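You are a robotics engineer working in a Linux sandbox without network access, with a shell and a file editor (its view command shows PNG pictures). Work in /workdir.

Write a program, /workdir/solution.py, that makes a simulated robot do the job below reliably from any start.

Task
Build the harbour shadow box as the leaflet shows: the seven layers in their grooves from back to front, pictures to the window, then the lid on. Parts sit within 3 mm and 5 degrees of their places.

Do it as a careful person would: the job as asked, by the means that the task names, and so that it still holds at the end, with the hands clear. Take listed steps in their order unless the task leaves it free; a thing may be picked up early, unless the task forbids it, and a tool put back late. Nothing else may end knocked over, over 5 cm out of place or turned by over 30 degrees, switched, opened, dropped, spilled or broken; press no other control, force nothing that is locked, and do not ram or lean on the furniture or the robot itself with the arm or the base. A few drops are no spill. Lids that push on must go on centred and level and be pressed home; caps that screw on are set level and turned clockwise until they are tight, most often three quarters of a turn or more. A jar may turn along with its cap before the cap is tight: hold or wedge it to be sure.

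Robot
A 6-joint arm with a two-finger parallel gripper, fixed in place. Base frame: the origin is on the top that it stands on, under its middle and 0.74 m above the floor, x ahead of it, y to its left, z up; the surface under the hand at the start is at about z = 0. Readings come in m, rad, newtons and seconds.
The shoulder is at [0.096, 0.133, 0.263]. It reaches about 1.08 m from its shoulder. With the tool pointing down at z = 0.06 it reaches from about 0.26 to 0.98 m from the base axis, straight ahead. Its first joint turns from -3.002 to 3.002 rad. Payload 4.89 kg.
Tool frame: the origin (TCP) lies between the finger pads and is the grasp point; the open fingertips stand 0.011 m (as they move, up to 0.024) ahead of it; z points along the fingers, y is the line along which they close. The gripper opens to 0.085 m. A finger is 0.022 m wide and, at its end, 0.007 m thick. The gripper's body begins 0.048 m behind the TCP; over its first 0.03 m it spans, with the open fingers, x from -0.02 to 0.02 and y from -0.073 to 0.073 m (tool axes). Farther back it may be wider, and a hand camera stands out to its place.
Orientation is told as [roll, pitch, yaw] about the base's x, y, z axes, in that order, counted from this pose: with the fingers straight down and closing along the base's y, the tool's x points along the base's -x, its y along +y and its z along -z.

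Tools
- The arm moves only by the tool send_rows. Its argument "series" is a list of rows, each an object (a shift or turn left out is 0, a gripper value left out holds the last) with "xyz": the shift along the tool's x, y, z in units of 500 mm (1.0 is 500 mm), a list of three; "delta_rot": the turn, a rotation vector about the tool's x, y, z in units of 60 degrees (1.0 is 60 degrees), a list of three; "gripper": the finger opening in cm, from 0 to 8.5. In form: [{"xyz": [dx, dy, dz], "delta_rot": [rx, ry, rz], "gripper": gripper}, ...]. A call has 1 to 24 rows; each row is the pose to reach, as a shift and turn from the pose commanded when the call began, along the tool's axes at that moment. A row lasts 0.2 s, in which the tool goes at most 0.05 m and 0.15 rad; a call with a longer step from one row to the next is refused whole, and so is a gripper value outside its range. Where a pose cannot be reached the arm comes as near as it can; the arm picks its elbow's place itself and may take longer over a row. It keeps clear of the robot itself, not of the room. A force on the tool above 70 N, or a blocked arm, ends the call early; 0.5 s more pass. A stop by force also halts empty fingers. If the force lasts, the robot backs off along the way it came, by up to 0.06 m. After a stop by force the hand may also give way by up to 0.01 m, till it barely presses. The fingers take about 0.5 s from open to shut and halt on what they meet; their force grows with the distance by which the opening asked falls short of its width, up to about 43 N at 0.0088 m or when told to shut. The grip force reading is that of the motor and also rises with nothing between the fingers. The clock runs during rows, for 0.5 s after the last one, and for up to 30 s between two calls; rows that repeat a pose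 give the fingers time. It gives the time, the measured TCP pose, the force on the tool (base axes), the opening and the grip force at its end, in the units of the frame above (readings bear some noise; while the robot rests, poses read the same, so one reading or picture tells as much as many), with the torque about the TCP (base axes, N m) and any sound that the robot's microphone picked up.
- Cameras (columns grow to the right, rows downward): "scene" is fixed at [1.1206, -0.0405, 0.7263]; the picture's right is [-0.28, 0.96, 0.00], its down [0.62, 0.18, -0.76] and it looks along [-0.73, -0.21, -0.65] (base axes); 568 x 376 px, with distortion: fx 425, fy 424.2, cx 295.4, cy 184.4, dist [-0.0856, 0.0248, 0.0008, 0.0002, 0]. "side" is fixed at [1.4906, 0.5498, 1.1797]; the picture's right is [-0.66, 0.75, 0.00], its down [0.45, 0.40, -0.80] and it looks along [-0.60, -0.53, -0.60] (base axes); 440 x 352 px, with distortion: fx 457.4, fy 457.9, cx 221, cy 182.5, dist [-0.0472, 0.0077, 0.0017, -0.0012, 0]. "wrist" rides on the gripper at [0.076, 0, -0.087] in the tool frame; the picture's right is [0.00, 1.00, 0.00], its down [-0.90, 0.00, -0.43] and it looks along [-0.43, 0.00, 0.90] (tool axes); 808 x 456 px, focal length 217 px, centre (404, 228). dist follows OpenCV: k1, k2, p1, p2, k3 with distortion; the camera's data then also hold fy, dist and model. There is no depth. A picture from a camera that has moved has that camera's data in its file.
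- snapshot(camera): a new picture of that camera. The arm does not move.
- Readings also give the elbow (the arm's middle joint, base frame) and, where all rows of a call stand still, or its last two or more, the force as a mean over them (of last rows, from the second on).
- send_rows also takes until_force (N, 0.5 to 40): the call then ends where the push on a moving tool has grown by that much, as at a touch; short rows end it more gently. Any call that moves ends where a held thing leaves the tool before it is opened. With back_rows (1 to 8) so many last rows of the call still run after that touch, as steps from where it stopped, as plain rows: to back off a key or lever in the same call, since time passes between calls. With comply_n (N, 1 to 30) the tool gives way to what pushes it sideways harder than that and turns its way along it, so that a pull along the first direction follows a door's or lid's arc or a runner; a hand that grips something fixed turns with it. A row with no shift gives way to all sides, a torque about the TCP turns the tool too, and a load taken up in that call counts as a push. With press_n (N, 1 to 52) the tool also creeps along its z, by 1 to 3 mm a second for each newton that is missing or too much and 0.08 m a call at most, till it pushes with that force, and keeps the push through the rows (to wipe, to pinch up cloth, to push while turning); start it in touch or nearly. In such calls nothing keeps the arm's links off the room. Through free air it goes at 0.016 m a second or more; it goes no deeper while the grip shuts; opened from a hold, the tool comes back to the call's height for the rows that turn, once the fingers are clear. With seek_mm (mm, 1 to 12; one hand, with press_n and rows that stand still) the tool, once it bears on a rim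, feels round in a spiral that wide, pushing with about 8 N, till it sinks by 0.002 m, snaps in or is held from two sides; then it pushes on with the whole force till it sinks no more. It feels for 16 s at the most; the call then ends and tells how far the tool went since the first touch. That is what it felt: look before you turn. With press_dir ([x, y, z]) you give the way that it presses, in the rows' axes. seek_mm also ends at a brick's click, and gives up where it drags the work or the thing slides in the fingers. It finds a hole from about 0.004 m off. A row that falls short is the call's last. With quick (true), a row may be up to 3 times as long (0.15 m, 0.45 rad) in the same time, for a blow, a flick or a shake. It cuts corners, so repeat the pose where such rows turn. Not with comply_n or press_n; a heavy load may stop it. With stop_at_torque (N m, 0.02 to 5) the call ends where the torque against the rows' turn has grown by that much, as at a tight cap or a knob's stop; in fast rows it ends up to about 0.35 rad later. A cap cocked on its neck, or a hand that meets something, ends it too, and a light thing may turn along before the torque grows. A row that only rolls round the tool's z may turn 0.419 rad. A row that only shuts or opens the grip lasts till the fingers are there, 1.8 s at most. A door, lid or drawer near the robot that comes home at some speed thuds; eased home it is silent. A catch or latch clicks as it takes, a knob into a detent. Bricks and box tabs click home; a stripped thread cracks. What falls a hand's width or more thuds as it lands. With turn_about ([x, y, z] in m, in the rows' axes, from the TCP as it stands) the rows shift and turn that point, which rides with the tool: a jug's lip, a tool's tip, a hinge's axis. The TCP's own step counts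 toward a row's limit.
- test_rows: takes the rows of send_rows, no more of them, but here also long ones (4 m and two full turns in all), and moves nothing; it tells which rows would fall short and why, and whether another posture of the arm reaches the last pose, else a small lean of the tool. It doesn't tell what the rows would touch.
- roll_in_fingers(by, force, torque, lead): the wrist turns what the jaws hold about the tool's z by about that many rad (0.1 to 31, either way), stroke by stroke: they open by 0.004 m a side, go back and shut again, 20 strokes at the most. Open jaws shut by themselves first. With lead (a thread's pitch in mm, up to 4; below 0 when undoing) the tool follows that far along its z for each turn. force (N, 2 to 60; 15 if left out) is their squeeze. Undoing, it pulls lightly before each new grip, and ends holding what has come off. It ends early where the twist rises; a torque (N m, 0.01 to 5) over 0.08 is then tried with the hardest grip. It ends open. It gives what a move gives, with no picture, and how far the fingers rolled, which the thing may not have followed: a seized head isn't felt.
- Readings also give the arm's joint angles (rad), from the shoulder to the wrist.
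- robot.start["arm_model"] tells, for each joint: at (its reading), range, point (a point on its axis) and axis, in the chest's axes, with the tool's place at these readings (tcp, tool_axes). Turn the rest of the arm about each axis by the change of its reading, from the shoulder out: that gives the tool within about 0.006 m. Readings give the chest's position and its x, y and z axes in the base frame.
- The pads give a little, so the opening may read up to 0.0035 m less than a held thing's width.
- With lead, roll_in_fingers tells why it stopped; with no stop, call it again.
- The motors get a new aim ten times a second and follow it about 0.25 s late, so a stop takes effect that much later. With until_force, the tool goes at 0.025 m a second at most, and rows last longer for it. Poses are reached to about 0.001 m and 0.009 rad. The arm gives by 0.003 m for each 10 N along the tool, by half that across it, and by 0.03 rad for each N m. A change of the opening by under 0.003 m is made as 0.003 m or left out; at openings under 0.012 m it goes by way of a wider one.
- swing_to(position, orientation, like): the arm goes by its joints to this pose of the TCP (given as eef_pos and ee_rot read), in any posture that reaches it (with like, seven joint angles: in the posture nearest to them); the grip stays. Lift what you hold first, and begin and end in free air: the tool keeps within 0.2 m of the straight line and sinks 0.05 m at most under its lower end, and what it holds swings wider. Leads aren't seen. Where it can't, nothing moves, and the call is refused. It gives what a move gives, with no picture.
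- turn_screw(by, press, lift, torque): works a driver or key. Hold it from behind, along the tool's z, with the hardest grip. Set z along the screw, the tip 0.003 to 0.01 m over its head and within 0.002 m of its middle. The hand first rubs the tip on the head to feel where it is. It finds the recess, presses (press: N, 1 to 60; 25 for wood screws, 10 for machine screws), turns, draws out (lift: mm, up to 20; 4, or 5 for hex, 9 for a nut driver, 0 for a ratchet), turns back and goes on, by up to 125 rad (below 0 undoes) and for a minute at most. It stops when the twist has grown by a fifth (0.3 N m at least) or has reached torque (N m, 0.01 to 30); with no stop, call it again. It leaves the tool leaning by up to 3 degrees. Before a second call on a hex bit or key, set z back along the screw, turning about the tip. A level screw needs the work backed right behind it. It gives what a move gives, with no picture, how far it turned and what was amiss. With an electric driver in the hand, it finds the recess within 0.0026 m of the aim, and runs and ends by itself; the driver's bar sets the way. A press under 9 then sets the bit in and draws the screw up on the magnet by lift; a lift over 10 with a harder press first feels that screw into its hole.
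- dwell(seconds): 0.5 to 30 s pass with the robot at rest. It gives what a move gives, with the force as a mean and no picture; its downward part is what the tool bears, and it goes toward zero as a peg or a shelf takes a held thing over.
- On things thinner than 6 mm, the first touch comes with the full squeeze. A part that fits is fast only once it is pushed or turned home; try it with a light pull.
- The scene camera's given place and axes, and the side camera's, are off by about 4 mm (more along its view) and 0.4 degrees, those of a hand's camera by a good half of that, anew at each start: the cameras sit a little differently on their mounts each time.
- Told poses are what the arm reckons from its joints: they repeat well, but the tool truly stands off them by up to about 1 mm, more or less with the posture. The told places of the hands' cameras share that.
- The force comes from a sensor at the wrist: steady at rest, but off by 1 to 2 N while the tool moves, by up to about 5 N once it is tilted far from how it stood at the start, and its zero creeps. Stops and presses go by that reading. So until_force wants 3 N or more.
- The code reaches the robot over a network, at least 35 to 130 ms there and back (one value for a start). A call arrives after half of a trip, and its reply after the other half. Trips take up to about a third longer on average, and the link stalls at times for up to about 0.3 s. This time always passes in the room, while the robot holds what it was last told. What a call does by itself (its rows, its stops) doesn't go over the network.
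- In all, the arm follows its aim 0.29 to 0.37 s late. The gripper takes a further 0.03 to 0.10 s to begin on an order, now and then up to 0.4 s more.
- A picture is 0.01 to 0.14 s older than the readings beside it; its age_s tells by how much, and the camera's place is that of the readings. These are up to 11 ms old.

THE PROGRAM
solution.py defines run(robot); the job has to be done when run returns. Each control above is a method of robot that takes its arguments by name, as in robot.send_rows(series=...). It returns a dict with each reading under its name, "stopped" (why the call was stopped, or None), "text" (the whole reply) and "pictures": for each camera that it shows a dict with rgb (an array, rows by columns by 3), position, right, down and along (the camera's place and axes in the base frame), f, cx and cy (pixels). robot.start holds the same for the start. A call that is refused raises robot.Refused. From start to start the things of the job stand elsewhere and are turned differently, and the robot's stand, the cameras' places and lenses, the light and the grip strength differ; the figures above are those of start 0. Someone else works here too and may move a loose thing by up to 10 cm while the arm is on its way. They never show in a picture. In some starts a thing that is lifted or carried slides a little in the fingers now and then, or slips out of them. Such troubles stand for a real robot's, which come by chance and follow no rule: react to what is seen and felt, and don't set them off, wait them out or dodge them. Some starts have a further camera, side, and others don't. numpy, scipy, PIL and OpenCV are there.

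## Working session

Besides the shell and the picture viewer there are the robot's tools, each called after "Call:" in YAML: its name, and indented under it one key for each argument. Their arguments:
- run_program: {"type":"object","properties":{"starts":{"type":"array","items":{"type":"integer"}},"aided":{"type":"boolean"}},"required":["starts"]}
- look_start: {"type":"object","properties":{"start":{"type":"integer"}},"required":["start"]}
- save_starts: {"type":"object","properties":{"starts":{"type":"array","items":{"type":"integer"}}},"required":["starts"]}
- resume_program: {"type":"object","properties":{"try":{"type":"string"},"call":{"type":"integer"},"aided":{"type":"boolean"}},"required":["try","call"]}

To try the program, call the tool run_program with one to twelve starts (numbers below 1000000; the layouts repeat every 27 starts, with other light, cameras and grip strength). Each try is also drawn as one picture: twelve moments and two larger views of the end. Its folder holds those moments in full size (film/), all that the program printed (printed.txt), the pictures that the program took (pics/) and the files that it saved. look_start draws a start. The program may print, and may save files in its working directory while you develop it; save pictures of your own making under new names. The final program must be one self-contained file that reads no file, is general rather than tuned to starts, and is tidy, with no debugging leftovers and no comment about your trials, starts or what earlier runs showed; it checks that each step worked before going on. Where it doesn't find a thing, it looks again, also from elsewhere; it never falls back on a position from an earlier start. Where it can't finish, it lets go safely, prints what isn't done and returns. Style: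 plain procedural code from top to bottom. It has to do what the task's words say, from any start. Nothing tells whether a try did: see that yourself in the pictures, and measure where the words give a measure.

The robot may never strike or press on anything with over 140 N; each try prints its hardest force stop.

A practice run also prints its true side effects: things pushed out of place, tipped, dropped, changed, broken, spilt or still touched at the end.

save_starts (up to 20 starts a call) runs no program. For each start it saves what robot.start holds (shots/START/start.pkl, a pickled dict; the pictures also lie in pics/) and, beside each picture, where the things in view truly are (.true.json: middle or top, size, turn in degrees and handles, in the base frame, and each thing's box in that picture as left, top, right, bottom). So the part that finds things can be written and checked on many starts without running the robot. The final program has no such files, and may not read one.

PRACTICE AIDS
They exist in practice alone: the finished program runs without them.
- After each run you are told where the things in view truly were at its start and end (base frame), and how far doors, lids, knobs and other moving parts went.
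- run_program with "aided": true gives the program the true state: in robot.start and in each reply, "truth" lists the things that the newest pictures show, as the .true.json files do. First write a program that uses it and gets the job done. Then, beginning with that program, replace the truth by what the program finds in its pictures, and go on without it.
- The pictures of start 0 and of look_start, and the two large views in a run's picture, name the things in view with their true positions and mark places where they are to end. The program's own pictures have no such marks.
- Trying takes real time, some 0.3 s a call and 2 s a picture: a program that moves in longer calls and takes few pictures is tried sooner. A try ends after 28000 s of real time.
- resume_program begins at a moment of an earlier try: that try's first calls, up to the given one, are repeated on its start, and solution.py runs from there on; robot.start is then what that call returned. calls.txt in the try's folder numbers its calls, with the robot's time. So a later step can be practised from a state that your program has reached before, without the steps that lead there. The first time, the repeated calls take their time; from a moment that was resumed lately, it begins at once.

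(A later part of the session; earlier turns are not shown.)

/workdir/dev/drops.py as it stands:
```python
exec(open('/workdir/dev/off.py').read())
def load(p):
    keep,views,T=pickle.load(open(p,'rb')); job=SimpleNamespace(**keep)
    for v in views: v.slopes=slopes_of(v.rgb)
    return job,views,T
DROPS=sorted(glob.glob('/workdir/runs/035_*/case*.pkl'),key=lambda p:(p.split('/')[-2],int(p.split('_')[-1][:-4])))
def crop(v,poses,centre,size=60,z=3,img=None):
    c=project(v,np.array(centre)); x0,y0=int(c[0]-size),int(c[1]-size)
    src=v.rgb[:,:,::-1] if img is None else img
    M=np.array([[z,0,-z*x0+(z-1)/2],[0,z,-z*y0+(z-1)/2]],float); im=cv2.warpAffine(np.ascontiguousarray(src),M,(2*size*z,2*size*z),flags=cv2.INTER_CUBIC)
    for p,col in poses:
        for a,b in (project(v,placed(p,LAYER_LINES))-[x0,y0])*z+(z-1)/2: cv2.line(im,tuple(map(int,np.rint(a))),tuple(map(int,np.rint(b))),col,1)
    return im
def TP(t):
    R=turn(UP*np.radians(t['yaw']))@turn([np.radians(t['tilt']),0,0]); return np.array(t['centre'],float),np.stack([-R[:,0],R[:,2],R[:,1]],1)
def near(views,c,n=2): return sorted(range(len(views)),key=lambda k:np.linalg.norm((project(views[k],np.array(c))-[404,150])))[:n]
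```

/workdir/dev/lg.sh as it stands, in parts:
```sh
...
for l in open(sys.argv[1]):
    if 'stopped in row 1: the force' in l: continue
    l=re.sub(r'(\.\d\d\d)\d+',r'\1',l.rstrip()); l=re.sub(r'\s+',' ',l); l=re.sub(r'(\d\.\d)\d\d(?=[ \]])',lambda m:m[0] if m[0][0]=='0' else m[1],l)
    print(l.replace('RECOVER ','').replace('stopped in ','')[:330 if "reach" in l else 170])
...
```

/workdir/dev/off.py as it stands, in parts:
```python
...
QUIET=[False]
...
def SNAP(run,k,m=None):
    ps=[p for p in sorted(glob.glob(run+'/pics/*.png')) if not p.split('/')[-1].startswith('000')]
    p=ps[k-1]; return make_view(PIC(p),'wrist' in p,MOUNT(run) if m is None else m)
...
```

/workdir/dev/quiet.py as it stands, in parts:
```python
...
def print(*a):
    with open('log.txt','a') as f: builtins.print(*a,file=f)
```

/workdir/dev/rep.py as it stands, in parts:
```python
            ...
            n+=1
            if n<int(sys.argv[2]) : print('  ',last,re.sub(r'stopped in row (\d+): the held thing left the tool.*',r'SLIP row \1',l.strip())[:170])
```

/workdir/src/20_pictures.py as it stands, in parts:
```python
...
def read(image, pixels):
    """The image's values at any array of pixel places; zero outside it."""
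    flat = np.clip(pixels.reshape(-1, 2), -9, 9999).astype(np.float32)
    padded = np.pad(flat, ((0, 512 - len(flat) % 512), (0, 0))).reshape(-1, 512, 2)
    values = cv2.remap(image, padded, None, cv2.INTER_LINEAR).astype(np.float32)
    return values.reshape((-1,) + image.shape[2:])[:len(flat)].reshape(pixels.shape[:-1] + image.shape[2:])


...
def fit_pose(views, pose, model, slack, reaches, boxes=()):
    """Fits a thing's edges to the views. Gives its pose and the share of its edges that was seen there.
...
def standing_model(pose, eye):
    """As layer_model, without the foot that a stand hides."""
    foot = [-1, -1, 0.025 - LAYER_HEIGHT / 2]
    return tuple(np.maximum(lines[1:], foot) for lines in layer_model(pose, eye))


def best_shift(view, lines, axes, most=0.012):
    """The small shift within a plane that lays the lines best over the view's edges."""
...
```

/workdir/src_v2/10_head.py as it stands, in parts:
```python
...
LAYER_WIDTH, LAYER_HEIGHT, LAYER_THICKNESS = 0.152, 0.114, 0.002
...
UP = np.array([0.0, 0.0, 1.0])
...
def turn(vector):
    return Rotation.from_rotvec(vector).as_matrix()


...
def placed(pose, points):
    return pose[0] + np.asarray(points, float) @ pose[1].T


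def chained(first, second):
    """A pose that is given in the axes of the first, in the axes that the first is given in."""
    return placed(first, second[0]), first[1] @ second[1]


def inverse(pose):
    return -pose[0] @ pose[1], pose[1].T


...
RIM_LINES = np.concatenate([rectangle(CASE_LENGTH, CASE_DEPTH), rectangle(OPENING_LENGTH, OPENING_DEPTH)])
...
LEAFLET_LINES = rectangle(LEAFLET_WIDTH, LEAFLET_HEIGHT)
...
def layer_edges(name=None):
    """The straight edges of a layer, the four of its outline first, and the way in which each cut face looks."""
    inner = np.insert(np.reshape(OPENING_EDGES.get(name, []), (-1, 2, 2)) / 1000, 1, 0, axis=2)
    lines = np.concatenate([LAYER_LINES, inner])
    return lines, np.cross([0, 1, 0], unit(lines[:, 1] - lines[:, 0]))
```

Call:
run_program:
  starts: [43,44,45,46]
  aided: true

```text
start 43: the program ran to its end; ended at 616 s after 388 calls; force stops 0; side effects: none; picture: runs/036_start43/film.png
truly, at the start (base frame, m): sun layer middle [0.205, -0.376, 0.066], turned -180.0 degrees; cloud layer middle [0.655, -0.211, 0.066], turned -180.0 degrees; cliff layer middle [0.655, -0.371, 0.066], turned -180.0 degrees; boat layer middle [0.205, -0.251, 0.066], turned -180.0 degrees; whale layer middle [0.655, -0.131, 0.066], turned 180.0 degrees; surf layer middle [0.205, -0.314, 0.066], turned -180.0 degrees; kelp layer middle [0.655, -0.291, 0.066], turned -180.0 degrees; shadow box lid middle [0.205, -0.15, 0.027], turned -180.0 degrees; shadow box case middle [0.43, -0.205, 0.078], turned -180.0 degrees; shadow box project board middle [0.43, -0.245, 0.013], turned -180.0 degrees
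truly, at the end (base frame, m): sun layer middle [0.431, -0.244, 0.082], turned -180.0 degrees; cloud layer middle [0.431, -0.231, 0.082], turned -180.0 degrees; cliff layer middle [0.431, -0.218, 0.082], turned -180.0 degrees; boat layer middle [0.431, -0.205, 0.082], turned 180.0 degrees; whale layer middle [0.431, -0.192, 0.082], turned -180.0 degrees; surf layer middle [0.431, -0.179, 0.082], turned -180.0 degrees; kelp layer middle [0.431, -0.166, 0.082], turned 180.0 degrees; shadow box lid middle [0.25, -0.25, 0.043], turned 179.0 degrees; shadow box case middle [0.431, -0.205, 0.078], turned 180.0 degrees; shadow box project board middle [0.43, -0.245, 0.013], turned 180.0 degrees; shadow box leaflet middle [0.386, -0.515, 0.133], turned -179.0 degrees
Stopped: the lid could not be put on. Not done: lid.

start 44: the program ran to its end; ended at 836 s after 440 calls; force stops 0; side effects: none; picture: runs/036_start44/film.png
truly, at the start (base frame, m): sun layer middle [0.255, -0.426, 0.066], turned -180.0 degrees; cloud layer middle [0.705, -0.261, 0.066], turned -180.0 degrees; cliff layer middle [0.705, -0.421, 0.066], turned -180.0 degrees; boat layer middle [0.255, -0.301, 0.066], turned -180.0 degrees; whale layer middle [0.705, -0.181, 0.066], turned 180.0 degrees; surf layer middle [0.255, -0.364, 0.066], turned -180.0 degrees; kelp layer middle [0.705, -0.341, 0.066], turned -180.0 degrees; shadow box lid middle [0.255, -0.2, 0.027], turned -180.0 degrees; shadow box case middle [0.48, -0.255, 0.078], turned -180.0 degrees; shadow box project board middle [0.48, -0.295, 0.013], turned -180.0 degrees
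truly, at the end (base frame, m): sun layer middle [0.481, -0.294, 0.082], turned 180.0 degrees; cloud layer middle [0.481, -0.281, 0.082], turned 180.0 degrees; cliff layer middle [0.481, -0.268, 0.082], turned -180.0 degrees; boat layer middle [0.481, -0.255, 0.082], turned 180.0 degrees; whale layer middle [0.481, -0.242, 0.082], turned 180.0 degrees; surf layer middle [0.481, -0.229, 0.082], turned 180.0 degrees; kelp layer middle [0.48, -0.216, 0.082], turned -180.0 degrees; shadow box lid middle [0.48, -0.255, 0.159], turned -180.0 degrees; shadow box case middle [0.481, -0.255, 0.078], turned 180.0 degrees; shadow box project board middle [0.48, -0.295, 0.013], turned 180.0 degrees; shadow box leaflet middle [0.492, -0.571, 0.133], turned 179.0 degrees
The shadow box is built.

start 45: the program ran to its end; ended at 153 s after 90 calls; force stops 0; side effects: none; picture: runs/036_start45/film.png
truly, at the start (base frame, m): sun layer middle [0.204, -0.376, 0.066], turned -180.0 degrees; cloud layer middle [0.654, -0.211, 0.066], turned -180.0 degrees; cliff layer middle [0.654, -0.371, 0.066], turned -180.0 degrees; boat layer middle [0.204, -0.251, 0.066], turned -180.0 degrees; whale layer middle [0.654, -0.131, 0.066], turned -180.0 degrees; surf layer middle [0.204, -0.314, 0.066], turned -180.0 degrees; kelp layer middle [0.654, -0.291, 0.066], turned -180.0 degrees; shadow box lid middle [0.204, -0.15, 0.027], turned -180.0 degrees
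truly, at the end (base frame, m): sun layer middle [0.429, -0.231, 0.082], turned -170.0 degrees; cloud layer middle [0.654, -0.211, 0.066], turned -180.0 degrees; cliff layer middle [0.654, -0.371, 0.066], turned -180.0 degrees; boat layer middle [0.204, -0.251, 0.066], turned -180.0 degrees; whale layer middle [0.654, -0.131, 0.066], turned -180.0 degrees; surf layer middle [0.204, -0.314, 0.066], turned -180.0 degrees; kelp layer middle [0.654, -0.291, 0.066], turned -180.0 degrees; shadow box lid middle [0.204, -0.15, 0.027], turned -180.0 degrees; shadow box leaflet middle [0.436, -0.518, 0.133], turned 179.0 degrees; shadow box case middle [0.429, -0.205, 0.078], turned -180.0 degrees; shadow box project board middle [0.429, -0.245, 0.013], turned -180.0 degrees
Stopped: the sun layer lies where the hand cannot get at it. Not done: sun, cloud, cliff, boat, whale, surf, kelp, lid.

start 46: the program ran to its end; ended at 1002 s after 502 calls; force stops 0; side effects: none; picture: runs/036_start46/film.png
truly, at the start (base frame, m): sun layer middle [0.254, -0.426, 0.066], turned -180.0 degrees; cloud layer middle [0.704, -0.261, 0.066], turned -180.0 degrees; cliff layer middle [0.704, -0.421, 0.066], turned -180.0 degrees; boat layer middle [0.254, -0.301, 0.066], turned -180.0 degrees; whale layer middle [0.704, -0.181, 0.066], turned -180.0 degrees; surf layer middle [0.254, -0.364, 0.066], turned -180.0 degrees; kelp layer middle [0.704, -0.341, 0.066], turned -180.0 degrees; shadow box lid middle [0.254, -0.2, 0.027], turned -180.0 degrees; shadow box case middle [0.479, -0.255, 0.078], turned -180.0 degrees; shadow box project board middle [0.479, -0.295, 0.013], turned -180.0 degrees
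truly, at the end (base frame, m): sun layer middle [0.479, -0.293, 0.082], turned -180.0 degrees; cloud layer middle [0.479, -0.281, 0.082], turned -180.0 degrees; cliff layer middle [0.479, -0.267, 0.082], turned -180.0 degrees; boat layer middle [0.479, -0.254, 0.082], turned -180.0 degrees; whale layer middle [0.654, -0.263, 0.027], turned -90.0 degrees; surf layer middle [0.254, -0.363, 0.066], turned -180.0 degrees; kelp layer middle [0.705, -0.342, 0.066], turned -180.0 degrees; shadow box lid middle [0.254, -0.2, 0.027], turned -180.0 degrees; shadow box case middle [0.479, -0.254, 0.078], turned -180.0 degrees; shadow box project board middle [0.479, -0.294, 0.013], turned -180.0 degrees; cotton cloth middle [1.018, -0.247, 0.019], its own corners [[1.13, -0.319, 0.015], [1.094, -0.222, 0.001], [1.086, -0.113, 0.001], [0.912, -0.293, 0.001]], 31% lying open
Stopped: the whale layer could not be put in. Not done: whale, surf, kelp, lid.
```

```bash
cd /workdir; cat > dev/lg2.sh <<'E'
#!/bin/bash
# usage: lg2.sh RUNDIRGLOB PATTERN
for r in /workdir/runs/$1; do echo == $(basename $r); python3 - $r/log.txt "$2" <<'PY'
import sys,re
for l in open(sys.argv[1]):
    if 'stopped in row 1: the force' in l or not re.search(sys.argv[2],l): continue
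    l=re.sub(r'(\.\d\d\d)\d+',r'\1',l.rstrip()); l=re.sub(r'\s+',' ',l); l=re.sub(r'(\d\.\d)\d\d(?=[ \]])',lambda m:m[0] if m[0][0]=='0' else m[1],l)
    l=re.sub(r'^\[(\d+)\|(\d+)\|(\d+)\]',r'\2|\3',l).replace('[ ','[').replace(' ]',']').replace('0.','.')
    l=re.sub(r'stopped in row (\d+): the held thing left the tool.*',r'SLIP row \1',l)
    print(l.replace('RECOVER ','').replace('stopped in ','')[:260 if "reach" in l else 170])
PY
done
E
chmod +x dev/lg2.sh; dev/lg2.sh '036_start4[34]' 'scene cam|slide|stripe'
```

```text
== 036_start43
37|19 scene camera [-.897 -6.2 -.085] [-.000 -.000 -.000] .344
47|22 slide [-1.1 .003 .451] -.009 .875
48|23 TRUE slide [1.2 -.287 -1.3] .114 90 1.0
50|24 stripe [-.003 . .000]
156|60 slide [-2.0 .020 3.2] .006 .744
157|61 TRUE slide [-.249 -.190 1.2] .115 90 1.0
160|62 stripe [.000 . .002]
178|66 slide [-.888 .006 2.3] -.011 .604
179|67 TRUE slide [.860 .077 -.998] .114 90 1.0
181|68 stripe [-.000 . -.000]
217|76 slide [-1.2 .013 3.3] -.011 .667
218|77 TRUE slide [1.3 -.622 -.297] .115 90 1.0
220|78 stripe [-.000 . -.000]
237|82 slide [-1.0 .013 5.0] -.015 .702
238|83 TRUE slide [.865 -.313 .901] .115 90 1.0
240|84 stripe [-.000 . .000]
247|85 slide [.061 .017 4.2] -.005 .726
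248|86 TRUE slide [1.8 -.220 1.3] .115 90 1.0
250|87 stripe [-.000 . .001]
267|91 slide [-1.4 .010 3.9] -.014 .696
268|92 TRUE slide [1.0 -.243 -.101] .115 90 1.0
270|93 stripe [-.000 . .000]
287|97 slide [-1.7 -.001 3.8] -.012 .631
288|98 TRUE slide [1.0 .251 .500] .114 90 1.0
290|99 stripe [-.001 . .000]
== 036_start44
37|19 scene camera [-2.2 -6.3 .061] [-.000 -.000 .001] .786
47|22 slide [-2.3 .008 -.192] -.003 .781
48|23 TRUE slide [-1.2 .316 -.697] .114 90 1.0
50|24 stripe [-.000 . -.002]
67|28 slide [-1.6 .010 -.297] .003 .673
68|29 TRUE slide [-.931 .656 -1.] .114 90 1.0
70|30 stripe [.000 . -.000]
133|51 slide [.112 .000 1.6] -.001 .646
134|52 TRUE slide [.740 -.390 1.2] .115 90 1.0
136|53 stripe [.000 . .000]
153|57 slide [-1.4 .002 -1.3] .0 .768
154|58 TRUE slide [-.854 -.011 -.7] .114 90 1.0
156|59 stripe [.000 . -.001]
371|140 slide [-.652 .001 2.1] -.002 .804
372|141 TRUE slide [.264 -.430 1.0] .114 90 1.0
374|142 stripe [.001 . -.000]
391|146 slide [-1.4 .006 -1.1] -.006 .738
392|147 TRUE slide [-.789 .243 -.701] .114 90 1.0
394|148 stripe [.012 . -.008]
411|152 slide [-2.0 -.001 -.767] -.001 .744
412|153 TRUE slide [-1.0 .017 -.197] .114 90 1.0
414|154 stripe [.023 . -.015]
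```

```bash
cd /workdir && dev/lg2.sh '036_start43' 'PLAN|DROP|FALLEN near|TRUE found|RECOVER|STOP|lid|Error|anew'; dev/lg2.sh '036_start45' 'PLAN|DROP|FALLEN|TRUE found|RECOVER|STOP|Error|anew'
```

```text
== 036_start43
37|19 lid [.205 -.145 .04] [.205 -.147 .026] 3.1 .914
37|19 lid [.205 -.145 .04] [.205 -.147 .026] 3.1 .921
37|19 lid [.205 -.145 .04] [.205 -.148 .028] 3.1 .917
37|19 lid [.86 -.185 .14] [.863 -.191 .109] .947 .309
37|19 lid [.86 -.185 .14] [.861 -.183 .115] 1.0 .265
37|19 lid [.86 -.185 .14] [.858 -.175 .117] 3.1 .525
45|21 PLAN cloud boat
47|22 slide [-1.1 .003 .451] -.009 .875
48|23 TRUE slide [1.2 -.287 -1.3] .114 90 1.0
66|27 SELF DROP row 5
97|42 FALLEN near [.622 -.231 .029] [-.004 .106 .994] [-.124 -.986 .104] .963 [.443 .15 -.003]
99|44 TRUE found cloud [.623 -.232 .029] 173.0 6 [.021 .038] off [.365 -.857 .882] n,u [.999 1.]
100|44 grip 22 0 bar 1.0 [16.0 17.4] [.070 -.004 .014] [. -.990 .139] [-.013 -.242 -.970] 1.4 -2.151
103|44 at grasp None .0 [-.4 .1 -.6]
104|44 shut .01 [-.4 .3 -.4] [-.07 -.08 .05] [.499 .383 -.159] [.000 -.002 -.000]
104|44 clear [. 24. 6.]
109|44 laid touch [-.285 -.176 1.2] [-.4 .2 -.1] [. -.04 .01]
139|57 FALLEN near [.454 -.169 .147] [.003 .001 1.] [.549 .835 -.003] .856 [.803 .15 .001]
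141|59 TRUE found cloud [.455 -.171 .148] -33.0 0 [.147 .149] off [-1.0 .144 -.755] n,u [1. 1.]
142|59 grip 1544 0 1 .1 [8.4 21.0] [. . .043] [. . -1.] [-.549 -.835 .003] -.58 .95
145|59 at grasp None .0 [-1.3 -.4 -1.8]
146|59 shut .002 [-1.4 -.2 -2.] [-.39 -.01 .18] [.217 -.067 -.033] [.002 .001 -.000]
146|59 clear [. . 6.]
151|59 stood [-.097 -.083 1.3] [-.6 .9 1.1] [-.12 -.09 .04]
156|60 slide [-2.0 .020 3.2] .006 .744
157|61 TRUE slide [-.249 -.190 1.2] .115 90 1.0
178|66 slide [-.888 .006 2.3] -.011 .604
179|67 TRUE slide [.860 .077 -.998] .114 90 1.0
197|71 SELF DROP row 4
206|73 STOP [.205 -.249 .147] [. -.002 .003] [-.3 -.2 .2] .0 16.3 SLIP row 2
217|76 slide [-1.2 .013 3.3] -.011 .667
218|77 TRUE slide [1.3 -.622 -.297] .115 90 1.0
237|82 slide [-1.0 .013 5.0] -.015 .702
238|83 TRUE slide [.865 -.313 .901] .115 90 1.0
242|84 stood [.002 .316 .047] [-.9 .6 .7] [-.07 -.12 .02]
247|85 slide [.061 .017 4.2] -.005 .726
248|86 TRUE slide [1.8 -.220 1.3] .115 90 1.0
267|91 slide [-1.4 .010 3.9] -.014 .696
268|92 TRUE slide [1.0 -.243 -.101] .115 90 1.0
287|97 slide [-1.7 -.001 3.8] -.012 .631
288|98 TRUE slide [1.0 .251 .500] .114 90 1.0
301|102 lid close [.205 -.150 .031] [.087 -.301 3.1] .97
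308|102 STOP [.340 -.239 .212] [-.119 .408 -.044] [-.1 -.1 -.5] .0 18.4 SLIP row 11
313|104 lid close [.205 -.138 .024] [.000 .386 3.1] .941
317|106 lid close [.205 -.139 .023] [-.000 .372 3.1] .926
335|115 lid [.255 -.245 .05] [.249 -.249 .036] 3.1 .997
335|115 lid [.255 -.245 .05] [.249 -.249 .036] 3.1 .997
335|115 lid [.255 -.245 .05] [.249 -.249 .035] 3.1 .997
335|115 lid [.43 -.18 .14] [.430 -.180 .134] .007 .546
335|115 lid [.43 -.18 .14] [.430 -.180 .134] .002 .566
335|115 lid [.43 -.18 .14] [.432 -.180 .114] -.033 .402
335|115 lid [.385 -.18 .14] [.391 -.185 .120] .04 .385
335|115 lid [.385 -.18 .14] [.392 -.185 .120] .04 .388
335|115 lid [.385 -.18 .14] [.398 -.178 .108] -.011 .462
339|117 lid close [.251 -.249 .037] [.042 .020 3.1] 1.0
348|119 lid close [.251 -.249 .037] [.033 .003 3.1] 1.0
348|119 lid misses [[.737 177.8 178.7 1.5]
352|121 lid close [.250 -.249 .037] [.018 .015 3.1] .992
361|123 lid close [.250 -.249 .037] [-.013 .000 3.1] 1.0
361|123 lid misses [[1.66 178.8 18.150 2.97]
365|125 lid close [.250 -.249 .037] [.011 .016 3.1] 1.0
374|127 lid close [.250 -.249 .037] [-.012 .001 3.1] 1.0
374|127 lid misses [[1.9 179.1 179.9 2.7]
378|129 lid close [.250 -.249 .037] [.003 .008 3.1] 1.0
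387|131 lid close [.251 -.249 .037] [.026 .006 3.1] 1.0
387|131 lid misses [[.686 177.8 178.4 1.2]
== 036_start45
45|21 PLAN boat whale
53|24 STOP [.428 -.239 .262] [.004 .003 .042] [-1. . 1.1] .0 27.2 SLIP row 6
76|35 FALLEN far [.432 -.228 .082] [-.164 .985 .030] [-.005 -.031 .999] .936 [.262 .043 -.002]
84|39 FALLEN near [.431 -.229 .081] [-.183 .982 .006] [.007 .008 -.999] .814 [.261 .15 -.001]
86|41 TRUE found sun [.429 -.231 .082] -17.0 90 [.025 .139] off [3.0 -1.0 -.138] n,u [.999 -.999]
```

```bash
cd /workdir && dev/lg2.sh '036_start46' 'PLAN|DROP|FALLEN near|TRUE found|RECOVER|STOP|Error|anew' | cut -c1-150 | head -50; dev/lg2.sh '036_start44' 'PLAN|DROP|FALLEN near|TRUE found|RECOVER|STOP|Error|anew'| cut -c1-150; sed -n '/^ *3[01][0-9]/p' runs/036_start43/calls.txt | sed -n 10,22p | cut -c1-200
```

```text
== 036_start46
45|21 PLAN kelp whale
72|30 stood [-.423 -.408 3.3] [.3 -.7 1.5] [.12 .04 .]
102|39 stood [.076 .092 .645] [-.2 .2 .7] [-.02 -.01 .01]
146|51 SELF DROP row 8
177|66 FALLEN near [.654 -.267 .033] [.023 .277 .960] [.987 -.159 .022] .935 [.469 .15 -.003]
179|68 TRUE found whale [.655 -.268 .033] -10.0 17 [.009 .056] off [-.288 -.249 .173] n,u [.925 .962]
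181|68 grip 210 1 bar 1.0 [13.9 17.] [-.031 -.006 .049] [. -1. .] [-.023 -.277 -.960] -1.7 -.58
184|68 at grasp None .0 [.1 -1.3 .6]
185|68 shut .014 [-.1 -1.2 .5] [.16 . -.01] [.001 -.055 -.463] [-.001 .002 -.003]
185|68 clear [-8. 16. 2.]
216|81 FALLEN near [.651 -.266 .033] [.027 .275 .960] [.988 -.150 .014] .933 [.501 .15 -.003]
218|83 TRUE found whale [.652 -.267 .032] -99.0 16 [.009 .056] off [-.361 -1.3 .320] n,u [.928 .965]
219|83 grip 229 0 bar 1.0 [7.6 17.4] [-.011 -.004 .049] [-.139 -.990 .] [-.047 -.404 -.913] -1.7 -.58
222|83 at grasp None .0 [-.1 -1.6 1.2]
223|83 shut .014 [. -1.3 1.1] [.21 . -.04] [.057 .087 -.084] [-.004 .000 .002]
223|83 clear [. 16. 2.]
254|96 FALLEN near [.652 -.265 .032] [.023 .274 .961] [.991 -.130 .013] .933 [.512 .15 -.003]
256|98 TRUE found whale [.652 -.266 .032] -98.0 16 [.009 .055] off [-.436 -.927 -.022] n,u [.928 .964]
258|98 grip 232 1 bar 1.0 [3.7 17.] [.042 -.006 .049] [. -1. .] [-.023 -.274 -.961] -1.7 -.58
261|98 at grasp None .0 [.4 -.6 .8]
262|98 shut .014 [.5 -.6 1.5] [.15 .09 -.03] [.050 .136 .135] [. .001 -.000]
262|98 clear [. 16. 2.]
293|111 FALLEN near [.653 -.264 .029] [.003 .196 .980] [.997 -.066 .009] .941 [.454 .15 -.003]
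295|113 TRUE found whale [.654 -.265 .029] -94.0 12 [.012 .046] off [-.552 -.580 .375] n,u [.961 .980]
298|113 grip 222 2 bar 1.6 [4.4 17.] [.042 -.006 .049] [. -1. .] [-.003 -.196 -.980] -1.6 -.58
301|113 at grasp None .0 [.1 .1 .4]
302|113 shut .014 [.3 -.7 1.] [.12 .04 -.01] [.148 -.210 .217] [-.001 .002 -.000]
302|113 clear [. 16. 2.]
333|126 FALLEN near [.655 -.262 .028] [-.006 .092 .995] [1. -.001 .006] .941 [.411 .15 -.003]
335|128 TRUE found whale [.656 -.263 .027] -9.0 6 [.018 .037] off [-.000 -1.3 .105] n,u [.990 .995]
336|128 grip 203 0 bar 1.39 [3.4 22.4] [.006 .000 .049] [-.139 -.990 .] [.005 -.229 -.973] -1.5 -.58
339|128 at grasp touch -2.0 [-.5 .2 1.7]
340|128 shut .014 [-.5 .1 1.9] [.06 .03 -.02] [. .1 .4] [. . .]
340|128 clear [. 24. 2.]
341|128 STOP [.705 -.246 .053] [.007 -.232 -1.5] [-.2 -.3 1.3] .0 17.0 SLIP row 1
371|141 FALLEN near [.657 -.262 .028] [-.004 .084 .996] [1. .000 .004] .944 [.403 .15 -.003]
373|143 TRUE found whale [.658 -.263 .027] -9.0 6 [.019 .036] off [-.005 -1.3 .571] n,u [.991 .995]
375|143 grip 204 1 bar 1.7 [6.7 14.6] [-.054 -.003 .049] [-.275 -.961 .] [.004 -.356 -.934] -1.5 -.58
378|143 at grasp None .0 [-.4 -1. 1.5]
379|143 shut .014 [.8 -1.4 2.4] [.18 . -.01] [-.112 .319 .446] [.001 -.001 -.004]
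379|143 clear [. 24. 2.]
410|156 FALLEN near [.656 -.262 .028] [-.006 .087 .996] [1. .000 .006] .935 [.393 .15 -.003]
412|158 TRUE found whale [.656 -.263 .027] -9.0 6 [.019 .036] off [-.096 -1.3 -.343] n,u [.991 .995]
413|158 grip 202 0 bar 1.7 [8.1 17.2] [-.022 -.003 .049] [-.275 -.961 .] [.006 -.358 -.933] -1.5 -.58
416|158 at grasp None .0 [-.9 -.3 1.7]
417|158 shut .014 [-.2 -.6 1.] [.12 -.02 .] [.093 -.326 -.021] [.001 -.000 -.005]
417|158 clear [. 24. 2.]
448|171 FALLEN near [.655 -.262 .028] [-.003 .109 .994] [1. .001 .003] .943 [.391 .15 -.003]
450|173 TRUE found whale [.656 -.263 .028] -9.0 7 [.017 .038] off [-.398 -.711 .404] n,u [.987 .992]
== 036_start44
45|21 PLAN cliff whale
86|33 SELF DROP row 10
117|48 FALLEN near [.591 -.335 .066] [-.625 .544 .558] [.314 -.478 .819] .888 [.551 .15 -.000]
119|50 TRUE found cliff [.591 -.335 .066] -136.0 56 [.009 .124] off [-.427 .401 -1.1] n,u [.997 .994]
120|50 grip 615 0 1 .0 [1.243 26.5] [. . .043] [. . -1.] [-.314 .478 -.819] .807 .948
123|50 at grasp None .0 [.7 1.4 -1.2]
124|50 shut .002 [.7 1.2 -1.1] [-.09 .15 .11] [-.304 .353 -.325] [.002 .001 .002]
124|50 clear [. -8. 2.]
128|50 stood [.474 .632 1.2] [-.1 -1. .] [.17 -.02 .]
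172|62 SELF DROP row 1
203|77 FALLEN near [.697 -.127 .013] [.009 -.056 -.998] [-.010 .998 -.056] .617 [.449 .15 -.005]
205|79 TRUE found whale [.706 -.121 .014] 18.0 167 [. .028] off [9.0 -.556 6.2] n,u [.960 .96]
206|79 grip 626 0 bar 1.0 [5.2 17.] [-.070 .006 .019] [. 1. .] [.009 -.056 -.998] -1.56 -2.152
209|79 at grasp touch 7.9 [-.7 . .9]
239|92 FALLEN near [.696 -.125 .016] [.010 -.135 -.990] [.003 .990 -.135] .635 [.408 .15 -.001]
241|94 TRUE found whale [.706 -.121 .014] -18.0 167 [. .028] off [9.5 1.8 4.5] n,u [.934 .934]
242|94 grip 568 0 bar 1.0 [5.4 17.] [.070 .006 .03] [. 1. .] [.010 -.135 -.990] 1.5 .989
245|94 at grasp touch 3.07 [-.4 -.6 .9]
246|94 shut .0 [-.3 -.6 -.4] [.08 -.03 .] [. . .] [. . .]
276|107 FALLEN near [.700 -.125 .016] [.013 -.130 -.991] [.008 .991 -.130] .594 [.391 .15 -.002]
278|109 TRUE found whale [.711 -.121 .014] 18.0 167 [. .028] off [1.321 2.0 4.4] n,u [.936 .936]
279|109 grip 652 0 bar 1.0 [4.0 17.] [.070 .006 -.003] [. 1. .] [.013 -.130 -.991] 1.5 .989
282|109 at grasp touch 5.5 [. -.6 .6]
283|109 shut .0 [.8 -.9 -.5] [.09 .12 -.01] [. . .1] [. . .]
313|122 FALLEN near [.708 -.121 .016] [.012 -.233 -.972] [.002 .972 -.233] .64 [.390 .15 .002]
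315|124 TRUE found whale [.718 -.121 .014] -18.0 167 [. .028] off [9.8 2.6 .696] n,u [.895 .895]
316|124 grip 376 0 bar 1.0 [3.9 17.] [-.070 .006 -.014] [. 1. .] [.012 -.233 -.972] -1.5 -2.152
319|124 at grasp touch 2.4 [.1 -1.6 -.9]
320|124 shut .01 [-.2 -1.5 -.6] [.17 -.07 .01] [. .1 .2] [. . .]
320|124 clear [. . 6.]
324|124 laid touch [.014 -.062 6.0] [.5 -1. -.4] [.1 . .01]
354|137 FALLEN near [.507 -.220 .148] [-.004 -.003 -1.] [.546 .837 -.005] .785 [.471 .15 .001]
356|139 TRUE found whale [.506 -.22 .148] 147.0 180 [.147 .149] off [-1.2 .079 -.320] n,u [1. 1.]
357|139 grip 1971 0 1 .0 [9.3 21.0] [. . .043] [. . -1.] [-.546 -.837 .005] -.577 .948
360|139 at grasp None .0 [2.6 -5.3 -2.8]
361|139 shut .002 [1.9 -5.7 -1.2] [-.4 .22 -.76] [-.159 .020 .315] [.003 -.001 .002]
361|139 clear [. . 6.]
366|139 stood [.474 .332 1.6] [-.2 -.1 -.1] [-.03 . -.01]
309 533.7 s send_rows
310 535.2 s send_rows
311 535.2 s snapshot
312 536.5 s send_rows
313 536.6 s snapshot
314 537.9 s send_rows
315 538.0 s snapshot
316 539.5 s send_rows
317 539.5 s snapshot
318 542.3 s send_rows
319 542.4 s snapshot
```

```bash
cd /workdir && grep -n "STOP" runs/036_start43/log.txt | tail -5 | cut -c1-250; ls runs/036_start43/film | tail -5; python3 - <<'E'
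exec(open('/workdir/dev/off.py').read())
a=SNAP('/workdir/runs/036_start43',117).rgb[20:300,200:620]; b=SNAP('/workdir/runs/036_start43',104).rgb[20:300,200:620]
Image.fromarray(np.hstack([b,a])).save('/workdir/v/a.png')
E
```

```text
146:[532|308|102] STOP [ 0.3408 -0.2399  0.2121] [-0.119  0.408 -0.044] [-0.1 -0.1 -0.5] 0.0 18.4 stopped in row 11: the held thing left the tool; the command
159:[569|342|117] STOP [ 0.2619 -0.2492  0.0936] [ 0.002  0.438 -0.007] [-0.6 -0.8  0.6] 0.045 0.2 stopped in row 1: the force on the tool changed by as much a
165:[582|355|121] STOP [ 0.2609 -0.2492  0.0935] [ 0.     0.436 -0.005] [-1.2 -1.2  0.3] 0.045 0.1 stopped in row 1: the force on the tool changed by as much a
171:[594|368|125] STOP [ 0.2613 -0.2499  0.0938] [ 0.     0.438 -0.009] [-0.4 -0.6  1.1] 0.045 0.1 stopped in row 1: the force on the tool changed by as much a
177:[607|381|129] STOP [ 0.2605 -0.2491  0.0937] [-0.002  0.438 -0.014] [ 0.4 -0.6 -0.8] 0.045 0.0 stopped in row 1: the force on the tool changed by as much a
07_395s.png
08_441s.png
09_496s.png
10_529s.png
11_616s.png
```

View /workdir/v/a.png

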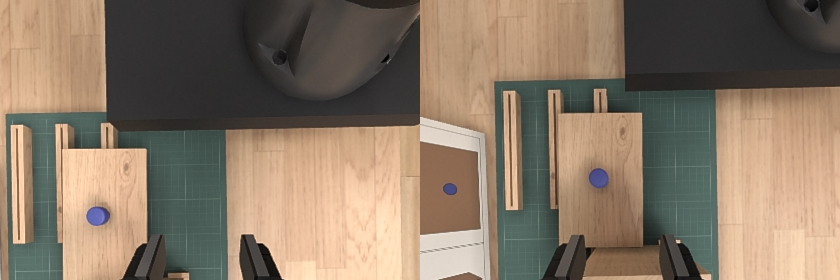

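```bash
cd /workdir && grep -n "STOP\|clear" runs/036_start46/log.txt | sed -n 1,40p | grep -A2 clear | cut -c1-140 | head -24; python3 - <<'E'
exec(open('/workdir/dev/drops.py').read())
ps=sorted(glob.glob('/workdir/runs/036_start46/fallen*.pkl'),key=lambda p:int(p.split('_')[-1][:-4]))
keep,name,views,nears,r,t=pickle.load(open(ps[0],'rb'))
ims=[crop(v,[],r[0],75,2) for v in nears[0][:3]]
ps=sorted(glob.glob('/workdir/runs/036_start44/fallen*.pkl'),key=lambda p:int(p.split('_')[-1][:-4]))
keep,name,views,nears,r,t=pickle.load(open(ps[1],'rb'))
ims2=[crop(v,[(r,(0,0,255))],r[0],75,2) for v in nears[0][1:4]]
cv2.imwrite('/workdir/v/a.png',np.vstack([np.hstack(ims),np.hstack(ims2)]))
E
```

```text
85:[305|185|68] RECOVER clear [-8. 16. 20.]
86:[308|186|68] STOP [ 0.6973 -0.2961  0.0676] [ 0.024 -0.286 -1.733] [-0.2 -1.4  0. ] 0.014 21.0 stopped in row 1: the force on the tool ch
99:[391|223|83] RECOVER clear [ 0. 16. 20.]
100:[394|224|83] STOP [ 0.7007 -0.2711  0.0634] [ 0.016 -0.426 -1.717] [ 0.5 -3.6  2.3] 0.014 21.0 stopped in row 1: the force on the tool c
114:[475|262|98] RECOVER clear [ 0. 16. 20.]
115:[479|263|98] STOP [ 0.7073 -0.2208  0.049 ] [ 0.009 -0.284 -1.693] [ 0.1 -3.6  0.9] 0.015 20.7 stopped in row 1: the force on the tool c
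130:[560|302|113] RECOVER clear [ 0. 16. 20.]
131:[563|303|113] STOP [ 0.7061 -0.2168  0.051 ] [ 0.003 -0.204 -1.629] [ 0.3 -2.9  2.1] 0.015 20.7 stopped in row 1: the force on the tool 
142:[641|339|128] STOP [ 0.7056 -0.2508  0.0498] [ 0.007 -0.23  -1.576] [-0.5  0.2  1.7] 0.024 0.3 stopped in row 1: the force on the tool c
145:[644|340|128] RECOVER clear [ 0. 24. 20.]
146:[647|341|128] STOP [ 0.7052 -0.2469  0.0534] [ 0.007 -0.232 -1.576] [-0.2 -0.3  1.3] 0.0 17.0 stopped in row 1: the held thing left the 
160:[727|379|143] RECOVER clear [ 0. 24. 20.]
161:[730|380|143] STOP [ 0.7062 -0.3076  0.0545] [ 0.005 -0.374 -1.576] [-1.  -2.3  3.7] 0.014 21.0 stopped in row 1: the force on the tool 
174:[814|417|158] RECOVER clear [ 0. 24. 20.]
175:[817|418|158] STOP [ 0.7058 -0.2764  0.0508] [ 0.007 -0.37  -1.578] [-0.2 -1.4  1.3] 0.014 21.1 stopped in row 1: the force on the tool 
188:[899|455|173] RECOVER clear [ 0. 16. 20.]
189:[901|456|173] STOP [ 0.7047 -0.2003  0.0445] [ 0.002 -0.525 -1.571] [ 0.  -1.1  1.8] 0.014 20.7 stopped in row 1: the force on the tool 
200:[981|492|188] STOP [ 0.7046 -0.2509  0.0496] [ 0.007 -0.222 -1.567] [ 0.  -0.1  1.6] 0.024 0.0 stopped in row 2: the force on the tool c
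203:[983|493|188] RECOVER clear [ 0. 24. 20.]
204:[986|494|188] STOP [ 0.7042 -0.2407  0.0583] [ 0.007 -0.222 -1.567] [-0.2 -0.9  0.5] 0.0 16.2 stopped in row 1: the held thing left the 
```

View /workdir/v/a.png

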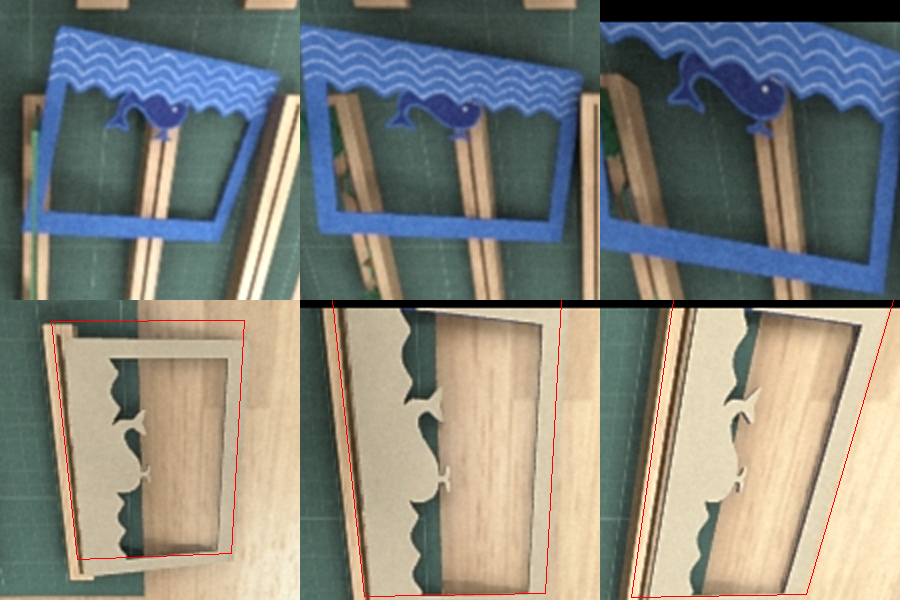

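```bash
cd /workdir && python3 - <<'E'
import glob,re
for d in sorted(glob.glob('/workdir/runs/0*_*')):
    try: L=open(d+'/log.txt').read().splitlines()
    except: continue
    last='';n=0;out=[]
    for l in L:
        if ' close ' in l and 'lid' not in l: last=l.split()[2]; n+=1
        if 'lid close' in l: last='lid'
        if 'RECOVER grip' in l: last='REC'
        if 'left the tool' in l:
            m=re.search(r'STOP \[(.*?)\].*row (\d+)',l); p=[float(x) for x in m[1].split()]
            out.append(f"{last}@{p[0]:.2f},{p[2]:.3f} r{m[2]} t{l[1:].split('|')[0]}")
    if n>=1 and int(d.split('/')[-1][:3]) in (9,10,11,12,13,14,15,35,36): print(d.split('/')[-1].replace('_start',':'),n,out)
E
```

```text
Traceback (most recent call last):
  File "<stdin>", line 11, in <module>
TypeError: 'NoneType' object is not subscriptable
```

```bash
cd /workdir && cat > dev/slips.py <<'E'
import glob,re,sys
for d in sorted(glob.glob('/workdir/runs/0*_*')):
    if int(d.split('/')[-1][:3])<int(sys.argv[1]): continue
    try: L=open(d+'/log.txt').read().splitlines()
    except: continue
    last='';n=0;out=[]
    for l in L:
        if ' close ' in l and 'lid' not in l: last=l.split()[2]; n+=1
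        if 'lid close' in l: last='lid'
        if 'RECOVER grip' in l: last='REC'
        if 'left the tool' in l:
            m=re.search(r'STOP \[(.*?)\].*row (\d+)',l)
            if not m: out.append(last+'?'); continue
            p=[float(x) for x in m[1].split()]
            out.append(f"{last}@{p[0]:.2f},{p[2]:.3f}r{m[2]}")
    if n>=1: print(d.split('/')[-1].replace('_start',':'),n,*out,end=' | ')
E
python3 dev/slips.py 9
```

```text
009:100 8 | 009:101 7 | 009:102 4 | 010:103 5 | 010:110 7 | 014:123 2 sun@0.30,0.283r6 | 014:124 6 whale@0.66,0.279r4 | 014:125 8 kelp@0.70,0.262r4 | 014:126 7 | 014:127 5 cliff@0.70,0.271r4 | 014:128 7 | 014:129 7 | 014:130 8 cloud@0.70,0.148r2 | 014:131 8 kelp@0.71,0.279r4 | 014:132 8 surf@0.25,0.148r2 | 035:30 4 | 035:31 7 sun@0.48,0.243r1 | 035:32 3 | 035:33 4 cloud@0.43,0.223r2 cliff@0.65,0.162r1 | 035:35 3 | 035:36 6 | 035:37 3 | 035:38 3 | 035:39 6 | 035:40 2 sun@0.37,0.283r9 | 036:43 10 boat@0.21,0.148r2 lid@0.34,0.212r11 | 036:44 9 | 036:45 2 sun@0.43,0.262r6 | 036:46 6 REC@0.71,0.053r1 REC@0.70,0.058r1 | 
```

```bash
cd /workdir && cat > dev/t33.py <<'E'
exec(open('/workdir/dev/off.py').read()); QUIET[0]=True
def joint(job,view):
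    def model(pose,eye):
        parts=[[placed(home,lines) for lines in standing_model(home,eye)] for home in job.homes.values()]
        parts+=[[placed(job.case,RIM_LINES)]*2,[placed(job.leaflet,LEAFLET_LINES)]*2]
        return [placed(inverse(job.case),np.concatenate(lines)) for lines in zip(*parts)]
    lines=placed(job.case,model(job.case,view.pose[0])[0])
    shift=best_shift(view,lines,view.pose[1],0.03)
    seen,share=fit_pose([view],(job.case[0]+shift,job.case[1]),model,[0.003]*3+[0.005]*3,(3,2,1.5,1.5))
    return chained(chained(job.case,inverse(seen)),view.pose),share
for run in sorted(glob.glob('/workdir/runs/036_*')):
    job=SimpleNamespace(**pickle.load(open(sorted(glob.glob(run+'/fallen*.pkl'))[0],'rb'))[0])
    v=SNAP(run,19); pose,share=joint(job,v); print(run[-2:],'share %.2f'%share)
    L=open(run+'/log.txt').read().splitlines(); name=None; E=[]
    for l,nx in zip(L,L[1:]):
        if ' close ' in l and 'lid' not in l: name=l.split()[2]
        if 'TRUE found' in l: name=l.split()[3]
        if '] slide' in l:
            k=int(l.split(']')[0].split('|')[2]); view=SNAP(run,k); tr=np.array(re.findall(r'\[([^\]|]*)\]',nx)[0].split(),float); old=np.array(re.findall(r'\[([^\]|]*)\]',l)[0].split(),float)
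            view.pose=pose
            x,y,_=placed(inverse(job.case),pose[0]); sw=(np.arctan2(-x,y)+np.pi/2)%np.pi-np.pi/2
            thought=chained(job.case,(np.array([0,0,0.03+LAYER_HEIGHT/2]),turn(UP*sw)))
            shift=best_shift(view,placed(thought,layer_edges(name)[0]),thought[1][:,[0,2,1]])
            seen,sh=fit_pose([view],(thought[0]+shift,thought[1]),partial(layer_model,name=name),[0.003,0.0003,0.003,0.002,0.03,0.002],(4,2.5,1.5))
            s=chained(inverse(thought),seen)[0]*1000
            print('  ',name,'old',(old-tr)[[0,2]],'new',(s-tr)[[0,2]],'true',tr[[0,2]],'%.2f'%sh)
E
python3 dev/t33.py
```

```text
43 share 0.52
   sun old [-2.41  1.75] new [-2.69 -1.47] true [ 1.29 -1.3 ] 0.88
   cloud old [-1.76  1.97] new [-1.89 -0.7 ] true [-0.25  1.3 ] 0.76
   cliff old [-1.75  3.32] new [-1.37 -0.29] true [ 0.86 -1.  ] 0.61
   boat old [-2.59  3.68] new [-2.85  1.01] true [ 1.32 -0.3 ] 0.68
   whale old [-1.88  4.14] new [-2.34  1.35] true [0.86 0.9 ] 0.72
   whale old [-1.77  3.  ] new [-1.59  0.99] true [1.83 1.3 ] 0.70
   surf old [-2.55  4.03] new [-2.54  1.29] true [ 1.08 -0.1 ] 0.73
   kelp old [-2.8   3.39] new [-2.65  0.5 ] true [1.08 0.5 ] 0.64
44 share 0.86
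   sun old [-1.05  0.51] new [-1.18  0.09] true [-1.29 -0.7 ] 0.80
   cloud old [-0.74  0.7 ] new [-0.84 -0.02] true [-0.93 -1.  ] 0.70
   cliff old [-0.63  0.45] new [-0.69  0.57] true [0.74 1.2 ] 0.65
   boat old [-0.55 -0.66] new [-0.98 -0.44] true [-0.85 -0.7 ] 0.77
   whale old [-0.92  1.07] new [-1.5   0.72] true [0.26 1.1 ] 0.80
   surf old [-0.64 -0.49] new [-1.09 -0.13] true [-0.79 -0.7 ] 0.74
   kelp old [-1.01 -0.57] new [-0.22 -0.5 ] true [-1.07 -0.2 ] 0.74
45 share 0.89
   sun old [-0.15  0.63] new [-0.42 -0.63] true [1.08 0.7 ] 0.90
46 share 0.83
   sun old [ 1.22 -2.57] new [ 1.59 -1.29] true [-0.66  0.2 ] 0.79
   cloud old [-0.17 -4.71] new [-0.65 -1.62] true [ 0.24 -2.5 ] 0.71
   cloud old [ 0.81 -4.8 ] new [ 0.69 -2.01] true [-0.75  1.1 ] 0.60
   cliff old [ 0.74 -2.45] new [ 0.55 -1.17] true [0.21 0.5 ] 0.72
   cliff old [ 0.59 -2.71] new [ 1.08 -1.62] true [0.52 0.6 ] 0.78
   boat old [-0.14 -1.86] new [ 0.03 -1.01] true [0.22 0.5 ] 0.78
```

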